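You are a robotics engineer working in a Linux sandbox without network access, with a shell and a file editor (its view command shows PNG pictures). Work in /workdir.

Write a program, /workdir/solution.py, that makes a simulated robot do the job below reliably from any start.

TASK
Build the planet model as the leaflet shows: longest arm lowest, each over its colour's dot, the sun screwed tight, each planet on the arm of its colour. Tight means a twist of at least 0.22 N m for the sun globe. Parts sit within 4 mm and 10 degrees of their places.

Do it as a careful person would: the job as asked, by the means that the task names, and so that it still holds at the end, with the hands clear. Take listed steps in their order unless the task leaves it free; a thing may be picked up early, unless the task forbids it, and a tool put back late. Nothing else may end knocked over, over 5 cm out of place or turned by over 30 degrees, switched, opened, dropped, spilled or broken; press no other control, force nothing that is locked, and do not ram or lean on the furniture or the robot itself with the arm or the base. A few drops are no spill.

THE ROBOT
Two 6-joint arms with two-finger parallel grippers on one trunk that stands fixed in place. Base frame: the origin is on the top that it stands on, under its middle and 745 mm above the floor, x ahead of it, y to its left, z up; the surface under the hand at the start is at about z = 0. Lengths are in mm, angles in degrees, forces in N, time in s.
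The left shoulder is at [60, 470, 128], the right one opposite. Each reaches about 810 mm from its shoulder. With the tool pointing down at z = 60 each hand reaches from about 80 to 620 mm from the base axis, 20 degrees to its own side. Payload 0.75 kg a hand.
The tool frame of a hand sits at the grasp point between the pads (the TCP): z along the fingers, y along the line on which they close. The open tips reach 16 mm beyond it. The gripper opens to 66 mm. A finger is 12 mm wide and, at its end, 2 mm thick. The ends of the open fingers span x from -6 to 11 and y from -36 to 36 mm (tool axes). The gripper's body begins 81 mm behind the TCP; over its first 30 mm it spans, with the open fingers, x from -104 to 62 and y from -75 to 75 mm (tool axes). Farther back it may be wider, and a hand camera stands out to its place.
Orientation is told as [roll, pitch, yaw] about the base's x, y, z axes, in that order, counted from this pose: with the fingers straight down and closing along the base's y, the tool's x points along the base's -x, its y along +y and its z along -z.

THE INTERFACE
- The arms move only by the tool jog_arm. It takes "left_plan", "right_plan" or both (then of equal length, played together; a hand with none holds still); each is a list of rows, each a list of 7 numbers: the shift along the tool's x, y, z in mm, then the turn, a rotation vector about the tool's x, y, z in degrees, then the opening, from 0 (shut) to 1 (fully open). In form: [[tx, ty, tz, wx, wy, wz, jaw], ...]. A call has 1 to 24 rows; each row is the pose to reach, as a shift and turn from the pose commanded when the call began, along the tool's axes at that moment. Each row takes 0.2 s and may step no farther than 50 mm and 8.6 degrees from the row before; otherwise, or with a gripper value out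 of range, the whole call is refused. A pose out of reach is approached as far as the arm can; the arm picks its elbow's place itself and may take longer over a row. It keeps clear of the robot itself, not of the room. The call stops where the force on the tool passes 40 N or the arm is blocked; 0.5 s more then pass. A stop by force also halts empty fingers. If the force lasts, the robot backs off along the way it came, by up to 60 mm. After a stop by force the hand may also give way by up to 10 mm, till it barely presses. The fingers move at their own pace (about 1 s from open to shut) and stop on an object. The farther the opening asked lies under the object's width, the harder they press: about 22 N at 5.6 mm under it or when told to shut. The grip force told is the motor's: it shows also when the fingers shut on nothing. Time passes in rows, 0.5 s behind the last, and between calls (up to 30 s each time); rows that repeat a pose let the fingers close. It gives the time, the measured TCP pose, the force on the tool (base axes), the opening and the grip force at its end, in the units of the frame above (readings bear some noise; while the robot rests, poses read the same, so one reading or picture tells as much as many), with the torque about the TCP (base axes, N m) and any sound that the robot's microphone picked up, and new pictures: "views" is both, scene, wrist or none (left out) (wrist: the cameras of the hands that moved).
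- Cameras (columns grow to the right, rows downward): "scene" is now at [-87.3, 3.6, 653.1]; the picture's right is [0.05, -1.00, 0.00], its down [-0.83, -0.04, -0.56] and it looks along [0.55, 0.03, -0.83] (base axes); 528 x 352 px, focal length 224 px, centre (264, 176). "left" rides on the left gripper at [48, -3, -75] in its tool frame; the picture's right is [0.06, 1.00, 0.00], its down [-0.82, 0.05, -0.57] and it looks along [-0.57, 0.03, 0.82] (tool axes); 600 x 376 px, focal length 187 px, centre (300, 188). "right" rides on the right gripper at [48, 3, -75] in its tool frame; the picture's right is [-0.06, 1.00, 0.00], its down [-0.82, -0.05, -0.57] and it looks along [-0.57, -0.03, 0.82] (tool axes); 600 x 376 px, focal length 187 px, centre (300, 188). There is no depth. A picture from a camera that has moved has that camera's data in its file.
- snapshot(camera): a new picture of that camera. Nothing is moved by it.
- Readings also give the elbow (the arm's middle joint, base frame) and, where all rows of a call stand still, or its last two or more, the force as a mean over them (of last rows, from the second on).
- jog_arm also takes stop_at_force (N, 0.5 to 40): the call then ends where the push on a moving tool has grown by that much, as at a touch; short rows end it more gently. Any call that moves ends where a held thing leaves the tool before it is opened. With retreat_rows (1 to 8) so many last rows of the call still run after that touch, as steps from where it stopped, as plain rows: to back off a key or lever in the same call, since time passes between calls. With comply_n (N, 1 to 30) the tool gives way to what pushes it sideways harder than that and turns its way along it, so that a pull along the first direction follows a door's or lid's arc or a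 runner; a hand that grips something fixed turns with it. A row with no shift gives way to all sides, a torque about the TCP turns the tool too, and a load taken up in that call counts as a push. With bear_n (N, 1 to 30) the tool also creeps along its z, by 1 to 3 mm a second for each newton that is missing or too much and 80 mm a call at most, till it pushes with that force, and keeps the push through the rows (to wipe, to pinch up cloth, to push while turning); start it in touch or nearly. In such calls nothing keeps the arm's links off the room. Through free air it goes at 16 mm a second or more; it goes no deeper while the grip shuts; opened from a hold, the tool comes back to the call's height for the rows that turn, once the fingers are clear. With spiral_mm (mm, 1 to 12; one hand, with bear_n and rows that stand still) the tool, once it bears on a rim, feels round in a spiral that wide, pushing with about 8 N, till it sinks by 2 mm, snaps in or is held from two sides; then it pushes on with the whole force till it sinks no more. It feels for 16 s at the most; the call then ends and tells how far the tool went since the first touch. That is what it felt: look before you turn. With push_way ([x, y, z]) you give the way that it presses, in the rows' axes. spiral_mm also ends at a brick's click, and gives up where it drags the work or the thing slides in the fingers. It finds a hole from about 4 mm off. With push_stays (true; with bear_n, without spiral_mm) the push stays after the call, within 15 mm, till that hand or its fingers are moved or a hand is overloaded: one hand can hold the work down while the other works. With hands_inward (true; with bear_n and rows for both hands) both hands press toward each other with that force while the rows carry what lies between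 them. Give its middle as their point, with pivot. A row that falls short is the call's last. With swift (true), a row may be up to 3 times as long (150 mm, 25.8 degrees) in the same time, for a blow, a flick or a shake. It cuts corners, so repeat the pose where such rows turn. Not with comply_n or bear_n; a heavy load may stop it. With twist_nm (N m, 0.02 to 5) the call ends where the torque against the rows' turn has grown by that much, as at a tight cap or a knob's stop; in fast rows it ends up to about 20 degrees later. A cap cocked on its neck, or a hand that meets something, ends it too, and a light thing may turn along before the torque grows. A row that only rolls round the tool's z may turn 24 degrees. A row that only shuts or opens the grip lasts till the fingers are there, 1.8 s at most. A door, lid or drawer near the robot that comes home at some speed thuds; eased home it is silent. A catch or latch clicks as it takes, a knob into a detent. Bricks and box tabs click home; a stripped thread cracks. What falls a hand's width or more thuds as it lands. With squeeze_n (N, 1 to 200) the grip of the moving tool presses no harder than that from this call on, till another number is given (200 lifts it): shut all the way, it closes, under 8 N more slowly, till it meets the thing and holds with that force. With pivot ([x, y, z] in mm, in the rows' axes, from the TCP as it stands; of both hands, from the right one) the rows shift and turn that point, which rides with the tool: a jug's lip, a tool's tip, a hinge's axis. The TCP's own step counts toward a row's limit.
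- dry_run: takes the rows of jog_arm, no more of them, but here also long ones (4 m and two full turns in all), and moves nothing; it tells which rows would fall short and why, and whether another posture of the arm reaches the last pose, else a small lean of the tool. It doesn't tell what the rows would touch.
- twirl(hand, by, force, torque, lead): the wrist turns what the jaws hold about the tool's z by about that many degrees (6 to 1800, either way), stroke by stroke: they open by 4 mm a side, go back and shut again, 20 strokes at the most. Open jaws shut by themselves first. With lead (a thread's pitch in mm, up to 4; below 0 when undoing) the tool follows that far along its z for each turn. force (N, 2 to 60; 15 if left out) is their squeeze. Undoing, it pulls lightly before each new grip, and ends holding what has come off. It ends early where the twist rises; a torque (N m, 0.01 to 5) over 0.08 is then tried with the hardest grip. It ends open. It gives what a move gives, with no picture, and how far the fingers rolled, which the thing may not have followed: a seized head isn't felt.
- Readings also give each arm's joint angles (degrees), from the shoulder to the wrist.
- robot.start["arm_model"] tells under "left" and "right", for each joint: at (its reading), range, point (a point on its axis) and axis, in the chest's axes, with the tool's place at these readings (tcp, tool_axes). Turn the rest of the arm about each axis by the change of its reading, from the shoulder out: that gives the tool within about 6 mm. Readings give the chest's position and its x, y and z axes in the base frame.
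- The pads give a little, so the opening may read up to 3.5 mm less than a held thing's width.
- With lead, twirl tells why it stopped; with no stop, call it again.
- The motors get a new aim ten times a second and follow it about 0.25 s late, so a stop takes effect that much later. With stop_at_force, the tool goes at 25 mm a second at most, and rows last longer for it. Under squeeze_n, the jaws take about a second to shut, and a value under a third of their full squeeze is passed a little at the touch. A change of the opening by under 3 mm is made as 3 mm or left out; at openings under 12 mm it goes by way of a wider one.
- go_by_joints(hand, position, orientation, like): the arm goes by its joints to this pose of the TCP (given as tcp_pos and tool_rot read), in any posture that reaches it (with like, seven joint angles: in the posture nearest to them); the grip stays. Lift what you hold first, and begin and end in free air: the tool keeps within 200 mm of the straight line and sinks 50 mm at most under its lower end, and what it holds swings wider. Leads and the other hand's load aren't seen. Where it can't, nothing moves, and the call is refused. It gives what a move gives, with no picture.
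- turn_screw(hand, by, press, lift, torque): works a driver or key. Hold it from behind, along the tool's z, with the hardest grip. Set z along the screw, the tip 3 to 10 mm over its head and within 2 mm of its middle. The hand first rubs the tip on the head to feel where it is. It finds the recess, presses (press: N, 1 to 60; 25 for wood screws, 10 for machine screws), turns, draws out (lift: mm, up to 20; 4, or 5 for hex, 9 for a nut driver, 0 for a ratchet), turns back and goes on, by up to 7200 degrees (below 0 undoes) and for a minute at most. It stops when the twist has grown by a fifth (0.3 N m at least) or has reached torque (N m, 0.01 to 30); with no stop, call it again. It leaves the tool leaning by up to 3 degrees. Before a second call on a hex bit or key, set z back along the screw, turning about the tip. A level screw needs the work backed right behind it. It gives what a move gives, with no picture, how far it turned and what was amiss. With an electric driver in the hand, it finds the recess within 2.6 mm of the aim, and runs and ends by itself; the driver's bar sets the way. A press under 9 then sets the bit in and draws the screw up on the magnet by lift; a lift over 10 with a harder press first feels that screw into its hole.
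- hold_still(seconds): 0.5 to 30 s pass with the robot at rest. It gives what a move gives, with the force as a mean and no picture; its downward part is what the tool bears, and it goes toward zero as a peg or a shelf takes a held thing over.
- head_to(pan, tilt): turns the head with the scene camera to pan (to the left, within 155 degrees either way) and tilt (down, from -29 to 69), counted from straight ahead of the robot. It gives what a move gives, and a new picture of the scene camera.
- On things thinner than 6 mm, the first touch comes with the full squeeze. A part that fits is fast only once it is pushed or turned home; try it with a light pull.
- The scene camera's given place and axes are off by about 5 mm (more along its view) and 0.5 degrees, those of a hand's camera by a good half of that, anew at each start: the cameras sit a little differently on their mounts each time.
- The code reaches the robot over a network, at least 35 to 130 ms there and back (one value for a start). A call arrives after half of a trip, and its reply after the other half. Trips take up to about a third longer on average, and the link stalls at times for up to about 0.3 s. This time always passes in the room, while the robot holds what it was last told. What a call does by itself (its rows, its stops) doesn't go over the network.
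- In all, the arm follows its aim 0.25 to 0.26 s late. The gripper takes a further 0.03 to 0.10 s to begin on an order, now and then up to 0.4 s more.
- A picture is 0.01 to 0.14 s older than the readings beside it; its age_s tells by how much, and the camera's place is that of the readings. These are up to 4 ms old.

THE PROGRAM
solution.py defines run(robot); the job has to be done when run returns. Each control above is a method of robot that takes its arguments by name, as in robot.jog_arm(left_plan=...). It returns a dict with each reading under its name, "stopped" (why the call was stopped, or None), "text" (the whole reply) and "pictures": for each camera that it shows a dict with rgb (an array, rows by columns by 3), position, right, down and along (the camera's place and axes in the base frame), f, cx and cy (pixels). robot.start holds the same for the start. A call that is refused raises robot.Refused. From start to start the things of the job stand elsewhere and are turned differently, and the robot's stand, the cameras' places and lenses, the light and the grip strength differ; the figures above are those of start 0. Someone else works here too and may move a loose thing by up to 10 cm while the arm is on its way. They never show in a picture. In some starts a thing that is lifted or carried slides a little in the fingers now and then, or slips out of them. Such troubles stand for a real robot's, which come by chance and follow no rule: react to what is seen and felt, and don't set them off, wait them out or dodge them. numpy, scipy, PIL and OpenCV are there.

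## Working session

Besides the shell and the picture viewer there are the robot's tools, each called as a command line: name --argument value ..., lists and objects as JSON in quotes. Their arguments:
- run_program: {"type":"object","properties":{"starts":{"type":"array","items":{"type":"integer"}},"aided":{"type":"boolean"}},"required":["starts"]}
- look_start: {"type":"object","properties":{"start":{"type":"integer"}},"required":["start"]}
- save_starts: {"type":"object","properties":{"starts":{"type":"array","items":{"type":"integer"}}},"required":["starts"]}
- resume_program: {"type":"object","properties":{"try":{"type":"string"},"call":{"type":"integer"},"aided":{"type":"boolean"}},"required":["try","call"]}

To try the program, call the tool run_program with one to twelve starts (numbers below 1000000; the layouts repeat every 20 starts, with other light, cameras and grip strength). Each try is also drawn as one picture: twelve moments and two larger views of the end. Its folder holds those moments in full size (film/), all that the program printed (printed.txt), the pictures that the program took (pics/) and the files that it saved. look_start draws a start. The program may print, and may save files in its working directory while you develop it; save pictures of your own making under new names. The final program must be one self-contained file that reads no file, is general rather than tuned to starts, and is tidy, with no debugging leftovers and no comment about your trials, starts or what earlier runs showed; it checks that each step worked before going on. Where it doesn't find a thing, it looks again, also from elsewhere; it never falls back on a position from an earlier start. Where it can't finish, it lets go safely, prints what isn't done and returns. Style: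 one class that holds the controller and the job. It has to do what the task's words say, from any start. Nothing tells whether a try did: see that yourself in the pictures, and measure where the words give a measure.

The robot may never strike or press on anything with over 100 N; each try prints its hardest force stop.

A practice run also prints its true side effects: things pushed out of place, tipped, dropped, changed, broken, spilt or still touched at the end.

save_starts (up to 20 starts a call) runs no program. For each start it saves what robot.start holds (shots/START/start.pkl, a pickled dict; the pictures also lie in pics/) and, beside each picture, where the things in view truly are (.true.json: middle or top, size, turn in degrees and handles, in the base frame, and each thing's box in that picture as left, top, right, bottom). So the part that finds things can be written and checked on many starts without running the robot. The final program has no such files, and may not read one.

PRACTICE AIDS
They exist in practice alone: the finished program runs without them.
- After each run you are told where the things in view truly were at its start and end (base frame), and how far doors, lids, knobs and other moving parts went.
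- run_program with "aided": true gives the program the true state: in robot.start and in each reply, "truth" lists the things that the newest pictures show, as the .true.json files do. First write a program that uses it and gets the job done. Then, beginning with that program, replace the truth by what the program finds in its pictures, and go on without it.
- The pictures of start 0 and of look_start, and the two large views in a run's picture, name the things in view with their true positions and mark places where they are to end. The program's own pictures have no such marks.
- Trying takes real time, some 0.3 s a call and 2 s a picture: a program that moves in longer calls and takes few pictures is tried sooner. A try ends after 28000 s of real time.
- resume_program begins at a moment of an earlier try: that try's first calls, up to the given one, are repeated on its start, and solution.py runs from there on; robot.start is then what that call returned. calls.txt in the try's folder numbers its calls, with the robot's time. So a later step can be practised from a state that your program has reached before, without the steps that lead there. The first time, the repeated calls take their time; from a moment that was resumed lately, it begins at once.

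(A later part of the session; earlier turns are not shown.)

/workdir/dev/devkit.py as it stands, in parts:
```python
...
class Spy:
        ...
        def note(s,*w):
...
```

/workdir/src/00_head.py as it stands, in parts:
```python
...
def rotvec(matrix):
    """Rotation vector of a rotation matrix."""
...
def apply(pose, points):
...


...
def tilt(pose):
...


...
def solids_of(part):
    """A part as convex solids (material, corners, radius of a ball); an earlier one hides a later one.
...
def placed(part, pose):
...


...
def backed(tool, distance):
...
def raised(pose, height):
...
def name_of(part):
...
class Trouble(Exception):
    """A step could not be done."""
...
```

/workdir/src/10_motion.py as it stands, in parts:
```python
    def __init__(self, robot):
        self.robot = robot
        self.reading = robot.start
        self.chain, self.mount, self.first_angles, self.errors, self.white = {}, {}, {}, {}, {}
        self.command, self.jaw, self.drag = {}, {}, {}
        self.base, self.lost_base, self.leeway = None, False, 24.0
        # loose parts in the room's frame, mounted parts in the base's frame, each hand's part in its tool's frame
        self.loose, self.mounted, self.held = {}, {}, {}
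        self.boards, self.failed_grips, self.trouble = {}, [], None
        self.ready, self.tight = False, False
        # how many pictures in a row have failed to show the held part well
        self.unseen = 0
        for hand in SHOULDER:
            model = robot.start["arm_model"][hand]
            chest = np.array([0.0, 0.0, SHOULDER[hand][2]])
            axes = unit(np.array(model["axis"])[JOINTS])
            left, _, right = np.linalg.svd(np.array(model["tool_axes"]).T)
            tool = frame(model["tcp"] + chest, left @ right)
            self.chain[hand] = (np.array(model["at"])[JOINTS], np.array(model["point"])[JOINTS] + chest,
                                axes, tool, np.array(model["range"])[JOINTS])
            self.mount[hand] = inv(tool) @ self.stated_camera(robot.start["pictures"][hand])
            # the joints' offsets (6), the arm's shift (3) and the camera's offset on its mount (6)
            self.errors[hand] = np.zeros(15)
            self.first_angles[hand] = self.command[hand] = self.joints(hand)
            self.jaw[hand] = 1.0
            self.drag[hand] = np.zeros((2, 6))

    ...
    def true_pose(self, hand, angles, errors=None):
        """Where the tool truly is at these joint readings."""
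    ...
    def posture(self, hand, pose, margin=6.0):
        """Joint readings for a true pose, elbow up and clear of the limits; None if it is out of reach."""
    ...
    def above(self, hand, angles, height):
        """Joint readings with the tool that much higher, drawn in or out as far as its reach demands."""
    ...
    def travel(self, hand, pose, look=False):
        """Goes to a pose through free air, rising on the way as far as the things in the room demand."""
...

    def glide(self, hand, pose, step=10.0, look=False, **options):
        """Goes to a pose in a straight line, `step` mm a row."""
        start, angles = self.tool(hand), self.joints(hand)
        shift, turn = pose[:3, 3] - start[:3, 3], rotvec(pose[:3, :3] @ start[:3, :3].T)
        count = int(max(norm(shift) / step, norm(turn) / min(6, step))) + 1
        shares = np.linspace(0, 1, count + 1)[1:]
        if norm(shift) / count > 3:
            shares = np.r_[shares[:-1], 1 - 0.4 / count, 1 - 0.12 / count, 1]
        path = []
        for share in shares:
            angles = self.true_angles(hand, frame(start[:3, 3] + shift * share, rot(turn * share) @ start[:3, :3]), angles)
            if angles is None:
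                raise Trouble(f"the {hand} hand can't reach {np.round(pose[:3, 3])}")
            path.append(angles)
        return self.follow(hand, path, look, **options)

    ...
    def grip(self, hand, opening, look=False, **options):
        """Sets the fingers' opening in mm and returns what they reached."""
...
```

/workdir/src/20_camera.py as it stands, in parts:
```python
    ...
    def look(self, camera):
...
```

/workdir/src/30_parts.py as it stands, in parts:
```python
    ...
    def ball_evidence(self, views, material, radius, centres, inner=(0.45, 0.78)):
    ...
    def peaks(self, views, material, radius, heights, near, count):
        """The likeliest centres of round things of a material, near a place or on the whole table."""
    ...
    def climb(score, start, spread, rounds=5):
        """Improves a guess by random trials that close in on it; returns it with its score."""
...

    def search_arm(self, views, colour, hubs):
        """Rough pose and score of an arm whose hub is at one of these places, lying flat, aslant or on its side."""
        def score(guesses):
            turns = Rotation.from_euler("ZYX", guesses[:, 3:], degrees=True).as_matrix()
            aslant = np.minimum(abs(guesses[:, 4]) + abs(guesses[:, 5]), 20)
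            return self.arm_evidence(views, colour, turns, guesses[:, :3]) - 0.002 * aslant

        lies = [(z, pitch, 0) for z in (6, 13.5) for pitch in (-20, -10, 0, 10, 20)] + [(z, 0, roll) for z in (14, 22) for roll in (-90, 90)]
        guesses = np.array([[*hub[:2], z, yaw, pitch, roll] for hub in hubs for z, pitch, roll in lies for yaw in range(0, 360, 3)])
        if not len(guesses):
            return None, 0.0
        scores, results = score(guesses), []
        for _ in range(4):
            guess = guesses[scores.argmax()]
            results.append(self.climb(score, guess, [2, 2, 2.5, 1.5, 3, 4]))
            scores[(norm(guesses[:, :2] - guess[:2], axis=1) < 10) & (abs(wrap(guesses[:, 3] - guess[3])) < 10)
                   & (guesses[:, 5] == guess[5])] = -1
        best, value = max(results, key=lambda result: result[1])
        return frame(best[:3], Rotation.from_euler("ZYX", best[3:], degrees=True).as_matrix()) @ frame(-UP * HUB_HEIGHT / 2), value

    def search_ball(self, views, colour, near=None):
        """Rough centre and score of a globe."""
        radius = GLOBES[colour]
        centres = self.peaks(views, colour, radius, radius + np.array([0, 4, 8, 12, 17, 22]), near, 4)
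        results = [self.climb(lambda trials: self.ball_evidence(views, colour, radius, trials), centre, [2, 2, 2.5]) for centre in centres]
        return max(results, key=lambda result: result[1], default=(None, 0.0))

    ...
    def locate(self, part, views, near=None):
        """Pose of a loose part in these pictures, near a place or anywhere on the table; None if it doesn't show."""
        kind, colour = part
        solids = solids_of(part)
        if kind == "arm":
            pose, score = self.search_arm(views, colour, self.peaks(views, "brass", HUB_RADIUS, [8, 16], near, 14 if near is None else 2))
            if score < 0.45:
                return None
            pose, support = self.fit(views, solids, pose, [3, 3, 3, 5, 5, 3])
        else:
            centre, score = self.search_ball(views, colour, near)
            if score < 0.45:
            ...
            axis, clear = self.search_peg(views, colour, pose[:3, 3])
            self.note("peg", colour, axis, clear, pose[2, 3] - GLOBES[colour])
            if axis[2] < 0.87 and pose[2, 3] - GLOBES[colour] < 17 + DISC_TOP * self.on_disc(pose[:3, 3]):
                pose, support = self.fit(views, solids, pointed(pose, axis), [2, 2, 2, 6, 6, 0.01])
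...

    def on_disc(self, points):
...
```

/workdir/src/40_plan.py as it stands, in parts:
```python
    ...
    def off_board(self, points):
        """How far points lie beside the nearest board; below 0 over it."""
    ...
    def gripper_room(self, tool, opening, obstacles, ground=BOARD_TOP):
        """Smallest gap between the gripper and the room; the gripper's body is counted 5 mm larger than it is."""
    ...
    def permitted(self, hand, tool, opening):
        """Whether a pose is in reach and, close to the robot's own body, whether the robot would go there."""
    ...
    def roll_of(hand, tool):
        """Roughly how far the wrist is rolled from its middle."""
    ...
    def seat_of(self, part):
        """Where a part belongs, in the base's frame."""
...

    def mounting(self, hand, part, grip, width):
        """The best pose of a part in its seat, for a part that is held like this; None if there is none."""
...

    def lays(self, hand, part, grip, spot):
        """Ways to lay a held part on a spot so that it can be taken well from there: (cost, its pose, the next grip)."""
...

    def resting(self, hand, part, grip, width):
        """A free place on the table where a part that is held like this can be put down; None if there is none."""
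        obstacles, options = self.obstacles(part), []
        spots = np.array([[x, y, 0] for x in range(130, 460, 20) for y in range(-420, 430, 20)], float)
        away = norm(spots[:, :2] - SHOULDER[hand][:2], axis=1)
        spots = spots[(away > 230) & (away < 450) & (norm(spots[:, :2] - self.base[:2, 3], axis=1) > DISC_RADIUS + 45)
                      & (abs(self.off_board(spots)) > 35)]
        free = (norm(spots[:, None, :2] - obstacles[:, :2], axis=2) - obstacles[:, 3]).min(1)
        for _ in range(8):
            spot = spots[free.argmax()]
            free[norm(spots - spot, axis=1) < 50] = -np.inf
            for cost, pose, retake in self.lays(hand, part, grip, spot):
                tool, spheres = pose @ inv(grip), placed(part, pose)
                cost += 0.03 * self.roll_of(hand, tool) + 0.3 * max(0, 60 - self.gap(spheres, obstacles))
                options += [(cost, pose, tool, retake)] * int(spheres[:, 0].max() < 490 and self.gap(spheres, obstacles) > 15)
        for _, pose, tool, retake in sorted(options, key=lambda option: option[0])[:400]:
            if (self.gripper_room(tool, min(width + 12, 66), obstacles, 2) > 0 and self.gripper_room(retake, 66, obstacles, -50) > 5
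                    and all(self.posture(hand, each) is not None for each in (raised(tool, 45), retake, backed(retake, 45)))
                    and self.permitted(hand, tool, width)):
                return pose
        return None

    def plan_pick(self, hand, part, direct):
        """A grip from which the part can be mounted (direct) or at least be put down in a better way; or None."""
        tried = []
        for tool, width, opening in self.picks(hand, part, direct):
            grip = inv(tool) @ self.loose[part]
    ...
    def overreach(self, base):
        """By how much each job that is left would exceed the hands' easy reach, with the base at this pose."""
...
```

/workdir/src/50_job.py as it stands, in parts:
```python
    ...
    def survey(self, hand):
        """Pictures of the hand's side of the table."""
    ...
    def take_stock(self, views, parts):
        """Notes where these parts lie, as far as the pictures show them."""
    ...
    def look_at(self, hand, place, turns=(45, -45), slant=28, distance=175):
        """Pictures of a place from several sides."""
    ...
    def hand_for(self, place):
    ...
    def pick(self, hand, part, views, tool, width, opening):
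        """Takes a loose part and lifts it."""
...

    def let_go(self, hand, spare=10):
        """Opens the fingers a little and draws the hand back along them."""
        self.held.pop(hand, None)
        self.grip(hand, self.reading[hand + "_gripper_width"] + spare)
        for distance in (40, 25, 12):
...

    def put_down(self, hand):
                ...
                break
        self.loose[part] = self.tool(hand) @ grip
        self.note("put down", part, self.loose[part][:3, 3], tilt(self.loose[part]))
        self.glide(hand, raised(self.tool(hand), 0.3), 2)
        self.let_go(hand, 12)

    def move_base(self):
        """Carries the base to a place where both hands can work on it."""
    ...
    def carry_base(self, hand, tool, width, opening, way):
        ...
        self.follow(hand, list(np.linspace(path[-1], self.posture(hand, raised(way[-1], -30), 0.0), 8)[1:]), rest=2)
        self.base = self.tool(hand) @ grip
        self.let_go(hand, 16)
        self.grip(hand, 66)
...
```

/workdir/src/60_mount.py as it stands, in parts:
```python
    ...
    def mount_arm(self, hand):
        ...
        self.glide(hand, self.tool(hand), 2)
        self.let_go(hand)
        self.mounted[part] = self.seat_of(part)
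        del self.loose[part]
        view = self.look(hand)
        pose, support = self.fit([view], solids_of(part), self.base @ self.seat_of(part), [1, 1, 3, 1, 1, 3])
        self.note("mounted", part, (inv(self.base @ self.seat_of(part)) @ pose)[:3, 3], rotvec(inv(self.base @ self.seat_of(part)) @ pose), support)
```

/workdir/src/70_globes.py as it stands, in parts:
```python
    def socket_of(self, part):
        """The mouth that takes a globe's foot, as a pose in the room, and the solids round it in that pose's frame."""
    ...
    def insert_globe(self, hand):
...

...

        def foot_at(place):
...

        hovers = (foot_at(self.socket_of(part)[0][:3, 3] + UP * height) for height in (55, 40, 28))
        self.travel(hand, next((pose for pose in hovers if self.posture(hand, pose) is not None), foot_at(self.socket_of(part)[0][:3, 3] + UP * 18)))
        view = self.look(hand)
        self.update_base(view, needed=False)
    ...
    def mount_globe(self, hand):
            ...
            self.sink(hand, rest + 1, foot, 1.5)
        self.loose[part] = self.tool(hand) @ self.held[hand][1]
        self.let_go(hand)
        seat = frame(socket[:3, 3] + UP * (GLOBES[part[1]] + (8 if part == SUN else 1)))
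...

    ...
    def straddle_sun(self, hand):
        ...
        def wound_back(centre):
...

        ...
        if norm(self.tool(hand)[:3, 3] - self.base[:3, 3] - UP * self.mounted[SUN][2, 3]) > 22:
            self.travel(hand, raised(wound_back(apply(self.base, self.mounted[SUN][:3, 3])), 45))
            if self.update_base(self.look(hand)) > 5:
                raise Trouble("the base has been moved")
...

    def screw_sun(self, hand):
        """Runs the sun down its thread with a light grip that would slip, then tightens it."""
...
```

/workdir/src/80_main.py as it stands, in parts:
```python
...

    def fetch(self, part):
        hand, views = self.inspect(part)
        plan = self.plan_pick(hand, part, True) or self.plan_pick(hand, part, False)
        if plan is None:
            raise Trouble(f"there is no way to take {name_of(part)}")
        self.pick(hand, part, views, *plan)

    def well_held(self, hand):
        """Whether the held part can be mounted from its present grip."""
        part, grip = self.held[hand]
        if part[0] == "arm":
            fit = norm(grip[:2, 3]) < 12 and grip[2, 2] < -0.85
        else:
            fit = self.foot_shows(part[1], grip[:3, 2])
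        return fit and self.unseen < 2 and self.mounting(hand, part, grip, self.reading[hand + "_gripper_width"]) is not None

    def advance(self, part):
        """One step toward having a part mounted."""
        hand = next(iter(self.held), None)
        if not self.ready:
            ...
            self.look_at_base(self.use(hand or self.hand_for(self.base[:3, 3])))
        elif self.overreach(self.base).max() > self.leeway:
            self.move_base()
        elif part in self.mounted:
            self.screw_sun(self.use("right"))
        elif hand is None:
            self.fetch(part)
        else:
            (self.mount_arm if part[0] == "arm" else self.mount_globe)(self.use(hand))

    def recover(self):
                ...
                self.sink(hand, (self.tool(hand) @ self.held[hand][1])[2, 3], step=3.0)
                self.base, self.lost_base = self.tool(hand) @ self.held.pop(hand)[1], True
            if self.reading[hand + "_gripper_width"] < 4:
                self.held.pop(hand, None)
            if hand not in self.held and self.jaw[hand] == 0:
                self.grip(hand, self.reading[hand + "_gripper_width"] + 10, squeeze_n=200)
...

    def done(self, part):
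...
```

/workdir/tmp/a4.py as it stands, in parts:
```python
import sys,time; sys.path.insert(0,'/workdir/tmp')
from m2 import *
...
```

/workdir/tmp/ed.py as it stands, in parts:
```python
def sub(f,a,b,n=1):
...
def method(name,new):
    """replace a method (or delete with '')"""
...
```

```bash
cd /workdir && python3 - <<'E'
import sys; sys.path.insert(0,'/workdir/tmp')
from ed import *
method('resting','''
    def resting(self, hand, part, grip, width):
        """A free place well inside the table where a part that is held like this can be put down; None if there is none."""
        def usable(points, margin):
            away = norm(points[:, :2] - SHOULDER[hand][:2], axis=1)
            return ((abs(away - 340) < 160 - margin) & (abs(points[:, 0] - 290) < 210 - margin) & (abs(points[:, 1]) < 470 - margin)
                    & (norm(points[:, :2] - self.base[:2, 3], axis=1) > DISC_RADIUS + 10 + margin))

        obstacles, options = self.obstacles(part), []
        spots = np.mgrid[10:500:20, -460:470:20, 0:1].reshape(3, -1).T.astype(float)
        spots = spots[usable(spots, 45) & (abs(self.off_board(spots)) > 35)]
        free = (norm(spots[:, None, :2] - obstacles[:, :2], axis=2) - obstacles[:, 3]).min(1)
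        for _ in range(10):
            spot = spots[free.argmax()]
            free[norm(spots - spot, axis=1) < 50] = -np.inf
            for cost, pose, retake in self.lays(hand, part, grip, spot):
                tool, spheres = pose @ inv(grip), placed(part, pose)
                gap = self.gap(spheres, obstacles) if usable(spheres, 0).all() else 0
                options += [(cost + 0.03 * self.roll_of(hand, tool) + 0.3 * max(0, 60 - gap), pose, tool, retake)] * int(gap > 15)
        for _, pose, tool, retake in sorted(options, key=lambda option: option[0])[:400]:
            if (self.gripper_room(tool, min(width + 12, 66), obstacles, 2) > 0 and self.gripper_room(retake, 66, obstacles, -50) > 5
                    and all(self.posture(hand, each) is not None for each in (raised(tool, 45), retake, backed(retake, 45)))
                    and self.permitted(hand, tool, width)):
                return pose
        return None
''')
method('inspect','''
    def search_for(self, part):
        """Looks for a part that isn't where it was, on its own side of the table and then on the other."""
        for hand in sorted(SHOULDER, key=lambda hand: hand != HANDS[part[0]]):
            others = [other for other in PARTS if other not in self.mounted and (other == part or HANDS[other[0]] == hand)]
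            self.take_stock(self.survey(self.use(hand)), others)
            if part in self.loose:
                return
        raise Trouble(f"{name_of(part)} is nowhere to be seen")
''')
method('fetch','''
    def fetch(self, part):
        """Looks closely at a loose part and takes it, with its usual hand if that can be done."""
        place = self.loose[part][:3, 3]
        for hand in sorted(SHOULDER, key=lambda hand: hand != HANDS[part[0]]):
            if norm(placed(part, self.loose[part])[:, :2] - SHOULDER[hand][:2], axis=1).min() > 660:
                continue
            self.grip(self.use(hand), 66)
            views = self.look_at(hand, place)
            pose = self.locate(part, views, place) if views else None
            if pose is None:
                del self.loose[part]
                raise Trouble(f"{name_of(part)} isn't where it was")
            self.loose[part] = pose
            plan = self.plan_pick(hand, part, True) or self.plan_pick(hand, part, False)
            if plan:
                return self.pick(hand, part, views, *plan)
        raise Trouble(f"there is no way to take {name_of(part)}")
''')
sub(80,'''        elif hand is None:
            self.fetch(part)''','''        elif hand is None:
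            (self.fetch if part in self.loose else self.search_for)(part)''')
E
python3 tmp/a4.py
```

```text
11 [[-175.0, 175.0], [-104.0, 70.0], [2.0, 178.0], [-175.0, 175.0], [-105.0, 126.0], [-175.0, 175.0]]
[  75.99 -140.     33.83] [-0.97  0.   -0.26] [ 0.24  0.09 -0.97] (array([230.  , 140.  ,   8.75]), -10, 20, array([  33.,   20.,  108.,   70.,   52., -117.])) 0.2
[-74.6 140.   14. ] [ 1.  0. -0.] [-0.02  0.1  -1.  ] None 0.0
[  78.6 -140.    14. ] [-1. -0. -0.] [-0.02  0.1  -1.  ] (array([130.  , 240.  ,   9.87]), -50, 25, array([  41.,   20.,  116.,   64.,   77., -138.])) 0.1
[-71.99 140.    33.83] [ 0.97 -0.   -0.26] [ 0.24  0.09 -0.97] (array([230.  , 140.  ,   9.87]), -10, 25, array([ 35.,  19., 106.,  63.,  49.,  70.])) 0.1
0 [[-175.0, 175.0], [-104.0, 70.0], [2.0, 178.0], [-175.0, 175.0], [-105.0, 126.0], [-175.0, 175.0]]
```

```bash
cd /workdir && cat > tmp/e1.py <<'E'
import sys; sys.path.insert(0,'/workdir/tmp')
from ed import *
sub(30,'''        """Rough pose and score of an arm whose hub is at one of these places, lying flat, aslant or on its side."""''',
'''        """Rough pose and score of an arm that lies flat, aslant or on its side, or hangs on the post."""''')
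sub(30,"def search_arm(self, views, colour, hubs):","def search_arm(self, views, colour, near):")
sub(30,'''        guesses = np.array([[*hub[:2], z, yaw, pitch, roll] for hub in hubs for z, pitch, roll in lies for yaw in range(0, 360, 3)])
''','''        hubs = [(*hub[:2], z + DISC_TOP * self.on_disc(hub), pitch, roll) for z, pitch, roll in lies for hub in peaks]
        if near is None or norm(near[:2] - self.base[:2, 3]) < 25:
            hubs += [(*self.base[:2, 3], z, 0, 0) for z in np.arange(DISC_TOP, POST_TOP, STACK_PITCH / 2)[1:]]
        guesses = np.array([[x, y, z, yaw, pitch, roll] for x, y, z, pitch, roll in hubs for yaw in range(0, 360, 3)])
''')
sub(30,'''        lies = [(z, pitch, 0)''','''        peaks = self.peaks(views, "brass", HUB_RADIUS, [8, 16], near, 14 if near is None else 2)
        lies = [(z, pitch, 0)''')
sub(30,'''self.search_arm(views, colour, self.peaks(views, "brass", HUB_RADIUS, [8, 16], near, 14 if near is None else 2))''','''self.search_arm(views, colour, near)''')
sub(30,'''    def search_ball(self, views, colour, near=None):
        """Rough centre and score of a globe."""
        radius = GLOBES[colour]
''','''    def search_ball(self, views, colour, near):
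        """Rough centre and score of a globe that lies about, or sits in a holder or in its seat."""
        radius, seat = GLOBES[colour], apply(self.base, self.seat_of(("globe", colour))[:3, 3])
''')
sub(30,'''        results = [self.climb(lambda trials: self.ball_evidence(views, colour, radius''','''        if near is None or norm(near[:2] - seat[:2]) < 25:
            centres.append(seat + UP * 2)
        results = [self.climb(lambda trials: self.ball_evidence(views, colour, radius''')
sub(30,'''            self.note("peg", colour, axis, clear, pose[2, 3] - GLOBES[colour])
            if axis[2] < 0.87 and pose[2, 3] - GLOBES[colour] < 17 + DISC_TOP * self.on_disc(pose[:3, 3]):''',
'''            height = pose[2, 3] - GLOBES[colour]
            self.note("peg", colour, axis, clear, height)
            if axis[2] < 0.87 and (height < 17 + DISC_TOP * self.on_disc(pose[:3, 3]) or clear > 3 and axis[2] < 0.5):''')
sub(40,'''    def mounting(self''','''    def in_seat(self, part, pose):
        """Whether a part at this pose is in its place; the sun may still stand high on its thread."""
        offset = inv(self.base @ self.seat_of(part)) @ pose
        turn = norm(rotvec(offset)) if part[0] == "arm" else tilt(offset)
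        return norm(offset[:2, 3]) < 5 and -4 < offset[2, 3] < (12 if part == SUN else 4) and turn < 8

    def mounting(self''')
sub(80,'''            self.loose[part] = pose
            plan =''','''            self.loose[part] = pose
            if self.in_seat(part, pose):
                return self.mark_mounted(part)
            plan =''')
sub(60,'''        self.let_go(hand)
        self.mounted[part] = self.seat_of(part)
        del self.loose[part]
        view = self.look(hand)
        pose, support = self.fit([view], solids_of(part), self.base @ self.seat_of(part), [1, 1, 3, 1, 1, 3])
        self.note("mounted", part, (inv(self.base @ self.seat_of(part)) @ pose)[:3, 3], rotvec(inv(self.base @ self.seat_of(part)) @ pose), support)
''','''        self.let_go(hand)
        pose, support = self.fit([self.look(hand)], solids_of(part), self.base @ self.seat_of(part), [1, 1, 3, 1, 1, 3])
        self.note("mounted", part, (inv(self.base @ self.seat_of(part)) @ pose)[:3, 3], rotvec(inv(self.base @ self.seat_of(part)) @ pose), support)
        if support < 0.33 or not self.in_seat(part, pose):
            raise Trouble(f"{name_of(part)} isn't seated")
        self.mark_mounted(part)

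    def mark_mounted(self, part):
        self.mounted[part] = self.seat_of(part)
        del self.loose[part]
''')
sub(70,'''        self.loose[part] = self.tool(hand) @ self.held[hand][1]
        self.let_go(hand)''','''        self.let_go(hand)''')
sub(70,'''        self.mounted[part] = self.seat_of(part)
        del self.loose[part]
''','''        self.mark_mounted(part)
''')
sub(50,'''    def let_go(self, hand, spare=10):
        """Opens the fingers a little and draws the hand back along them."""
        self.held.pop(hand, None)
''','''    def unhold(self, hand):
        """Notes that the hand's part, if it has one, stays where it is now."""
        if hand in self.held:
            part, grip = self.held.pop(hand)
            if part == BASE:
                self.base, self.lost_base = self.tool(hand) @ grip, True
            else:
                self.loose[part] = self.tool(hand) @ grip

    def let_go(self, hand, spare=10):
        """Opens the fingers a little and draws the hand back along them."""
        self.unhold(hand)
''')
sub(50,'''        self.loose[part] = self.tool(hand) @ grip
        self.note("put down", part, self.loose[part][:3, 3], tilt(self.loose[part]))
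''','''        self.note("put down", part, (self.tool(hand) @ grip)[:3, 3], tilt(self.tool(hand) @ grip))
''')
sub(50,'''        self.base = self.tool(hand) @ grip
        self.let_go(hand, 16)''','''        self.tight = False
        self.let_go(hand, 16)''')
sub(80,'''                self.base, self.lost_base = self.tool(hand) @ self.held.pop(hand)[1], True
            if self.reading[hand + "_gripper_width"] < 4:
                self.held.pop(hand, None)
''','''                self.unhold(hand)
            if self.reading[hand + "_gripper_width"] < 4:
                self.unhold(hand)
''')
sub(80,'''            views = self.look_at(hand, place)
''','''            views = self.look_at(hand, np.minimum(place, [np.inf, np.inf, 60]), distance=175 + max(0, place[2] - 60))
''')
sub(80,'''        elif self.overreach(self.base).max() > self.leeway:
            self.move_base()
        elif part in self.mounted:
            self.screw_sun(self.use("right"))
''','''        elif part in self.mounted:
            self.screw_sun(self.use(self.hand_for(self.base[:3, 3] - [0, 35, 0])))
        elif self.overreach(self.base).max() > self.leeway:
            self.move_base()
''')
sub(70,'''            self.travel(hand, raised(wound_back(apply(self.base, self.mounted[SUN][:3, 3])), 45))
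''','''            self.hover(hand, wound_back(apply(self.base, self.mounted[SUN][:3, 3])), 48)
''')
sub(70,'''        hovers = (foot_at(self.socket_of(part)[0][:3, 3] + UP * height) for height in (55, 40, 28))
        self.travel(hand, next((pose for pose in hovers if self.posture(hand, pose) is not None), foot_at(self.socket_of(part)[0][:3, 3] + UP * 18)))
''','''        self.hover(hand, foot_at(self.socket_of(part)[0][:3, 3]), 50)
''')
sub(10,'''    def glide(self''','''    def hover(self, hand, pose, height):
        """Goes to a place above a pose, or as nearly above it as the arm reaches."""
        angles = self.posture(hand, pose, 1.0)
        if angles is None:
            raise Trouble(f"the {hand} hand can't reach {np.round(pose[:3, 3])}")
        self.travel(hand, self.true_pose(hand, self.above(hand, angles, height)))

    def glide(self''')
E
python3 tmp/e1.py; grep -h " peg " runs/031*/log.txt | sed -E 's/[][]/ /g' | awk '$NF>17 && $(NF-2)<0.87 {print $6,$(NF-2),$(NF-1),$NF}' | sort -k3 -n -r | head -12; grep -h "mounted ('arm" runs/031*/log.txt | awk '{print $NF}' | sort -n | head -5 | tr '\n' ' '; python3 tmp/t1.py 10 12 13 6 18 19 | sed -E 's/board .* base//'
```

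```text
orange 0.64 3.51 22.04
white 0.85 2.42 20.48
orange -0.26 1.7 23.45
white 0.6 1.27 20.77
orange 0.48 0.61 21.84
orange 0.67 0.47 21.0
0.51 0.54 0.55 0.55 0.55 10  [260. -16.] 146 16 | tea* 178/-14 t89
12  [260. -16.] 147 16 | red -8/-1 t7 | sun* 2/-0 t91 | blu* -75/6 t149
13  [260.   0.] 146 16 | yel* -28/6 t46
6  [260.  -8.] 149 8 | sun* 86/6 t108
18  [260.  -8.] 150 8 | blu* 4/18 t70
19  [260.  16.] 149 27 | sun* 101/6 t93 | whi -89/-30 t74
```

```bash
cd /workdir && ls && wc -l src/*.py && cat tmp/sol_main.py && cat tmp/sol_one.py && cat dev/devkit.py
```

```text
data
dev
g.sh
lg.sh
mont.py
pics
runs
shots
solution.py
src
start0
tmp
   251 src/00_head.py
   280 src/10_motion.py
   239 src/20_camera.py
   297 src/30_parts.py
   263 src/40_plan.py
   284 src/50_job.py
    64 src/60_mount.py
   155 src/70_globes.py
   161 src/80_main.py
  1994 total
import sys; sys.path.insert(0,'/workdir/dev')
import devkit; ns,_=devkit.load(); globals().update(ns)
def run(robot):
    c=devkit.dev(PlanetModelBuilder)(robot)
    devkit.guarded(c,c.build)
import sys; sys.path.insert(0,'/workdir/dev')
import devkit; ns,_=devkit.load(); globals().update(ns)
def run(robot):
    c=devkit.auto(PlanetModelBuilder,robot)
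    devkit.guarded(c,lambda:c.install(next(p for p in PARTS if not c.done(p))))
"""development harness: logs, saves views and state"""
import re,sys,glob,pickle,time,os
import numpy as np
np.set_printoptions(precision=2,suppress=True,linewidth=220)
def load(src='/workdir/src'):
    code=''.join(open(f).read() for f in sorted(glob.glob(src+'/*.py')))
    ns={}; exec(compile(code,'built','exec'),ns); return ns,code
class Spy:
    def __init__(s,robot): s._r=robot; s.start=robot.start; s.Refused=robot.Refused; s.n=0
    def __getattr__(s,k):
        f=getattr(s._r,k)
        def g(**a):
            r=f(**a); s.n+=1
            print(s.n,k,' / '.join(l for l in r['text'].split('\n') if not re.match(r'(t|left_[\w ]+|right_[\w ]+|chest \w+|head pan, tilt):',l)),file=open('texts.txt','a'))
            return r
        return g
def find_state(r):
    me=np.r_[r['t'],r['left_joint angles'],r['right_joint angles']]; best=(1e9,None)
    for f in sorted(glob.glob('/workdir/runs/*/states.txt')):
        for l in open(f):
            w=l.split(); d=abs(np.array(w[1:],float)-me).sum()
            if d<=best[0]: best=(d,f.replace('states.txt',f'state_{w[0]}.pkl'))
    print('resumed',best); return best[1]
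def dev(Base):
    class Dev(Base):
        def __init__(s,robot,state=None):
            s.logf=open('log.txt','a'); s.nview=0; os.makedirs('v',exist_ok=True); s.t0=time.time()
            robot=Spy(robot)
            if state is None and robot.start['t']>0: state=find_state(robot.start)
            if state is None: super().__init__(robot)
            else:
                d=pickle.load(open(state,'rb')); robot.n=d.pop('_n'); s.__dict__.update(d); s.robot=robot; s.reading={**s.reading,**robot.start}
        def note(s,*w):
            print(f"[c{s.robot.n} v{s.nview} t{s.reading.get('t',0):.0f} w{time.time()-s.t0:.0f}]",*[round(float(x),2) if isinstance(x,(float,np.floating)) else x for x in w],file=s.logf,flush=True)
        def view(s,c):
            v=super().view(c); s.nview+=1; v['n']=s.nview
            pickle.dump({**v,'image':v['image'].astype('u1'),'truth':s.reading.get('truth'),'call':s.robot.n},open(f'v/{s.nview:03d}.pkl','wb'))
            return v
        def send(s,hand,commands,look=False,**o):
            q0,c0=s.joints(hand),s.command[hand]
            r=super().send(hand,commands,look,**o)
            pickle.dump(dict(hand=hand,q0=q0,c0=c0,cmds=np.array(commands),q1=s.joints(hand),held=s.held.get(hand,[None])[0],by=sys._getframe(2).f_code.co_name,up=sys._getframe(3).f_code.co_name,n=s.robot.n,force=s.reading[hand+'_force'],torque=s.reading[hand+'_ft_torque']),open('moves.pkl','ab'))
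            return r
        def save(s,name):
            d={k:v for k,v in s.__dict__.items() if k not in('robot','logf','t0')}; d['_n']=s.robot.n; d['trouble']=d['trouble'] and str(d['trouble'])
            pickle.dump(d,open(f'state_{name}.pkl','wb')); s.note('STATE',name)
            print(name,s.reading['t'],*s.reading['left_joint angles'],*s.reading['right_joint angles'],file=open('states.txt','a'))
        def checkpoint(s,part): s.save(f"{s.robot.n}")
        def truth(s,name,r=None):
            for t in (r or s.reading).get('truth') or []:
                if t['name'].startswith(name): return t
    return Dev

def guarded(c,f):
    import traceback
    try: f()
    except Exception as e:
        c.note('END',repr(e)); print(traceback.format_exc(),file=open('tb.txt','w'))

def at_call(Base,robot,run,call,trouble=None):
    """controller for a moment of a try that has no state of its own"""
    fs=[f for f in glob.glob(f'/workdir/runs/{run}/state_*.pkl') if int(f.split('_')[-1][:-4])<=call]
    c=dev(Base)(robot,max(fs,key=lambda f:int(f.split('_')[-1][:-4]))); f=open(f'/workdir/runs/{run}/moves.pkl','rb')
    while 1:
        try: m=pickle.load(f)
        except EOFError: break
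        if c.robot.n<m['n']<=call: c.command[m['hand']]=m['cmds'][-1]
    c.robot.n=call; c.trouble=trouble
    return c

def auto(Base,robot):
    """find the try and call that this resume starts from; take over a trouble logged at that call"""
    r=robot.start; best=(1e9,)
    for d in sorted(glob.glob('/workdir/runs/0[3-9]*')+glob.glob('/workdir/runs/1*')):
        if not(os.path.exists(d+'/calls.txt') and os.path.exists(d+'/moves.pkl')): continue
        ns=[int(w[0]) for w in map(str.split,open(d+'/calls.txt')) if w and w[0].isdigit() and abs(float(w[1])-r['t'])<0.11]
        if not ns: continue
        f=open(d+'/moves.pkl','rb')
        while 1:
            try: m=pickle.load(f)
            except EOFError: break
            if abs(m['n']-ns[-1])<6:
                e=abs(np.delete(r[m['hand']+'_joint angles'],2)-m['q1']).sum()
                if e<=best[0]: best=(e,d.split('/')[-1],ns[-1])
    _,run,call=best; print(best)
    tr=[l.split('TROUBLE')[1] for l in open(f'/workdir/runs/{run}/log.txt') if l.startswith(f'[c{call} ') and 'TROUBLE' in l]
    return at_call(Base,robot,run,call,tr[0] if tr else None)
```

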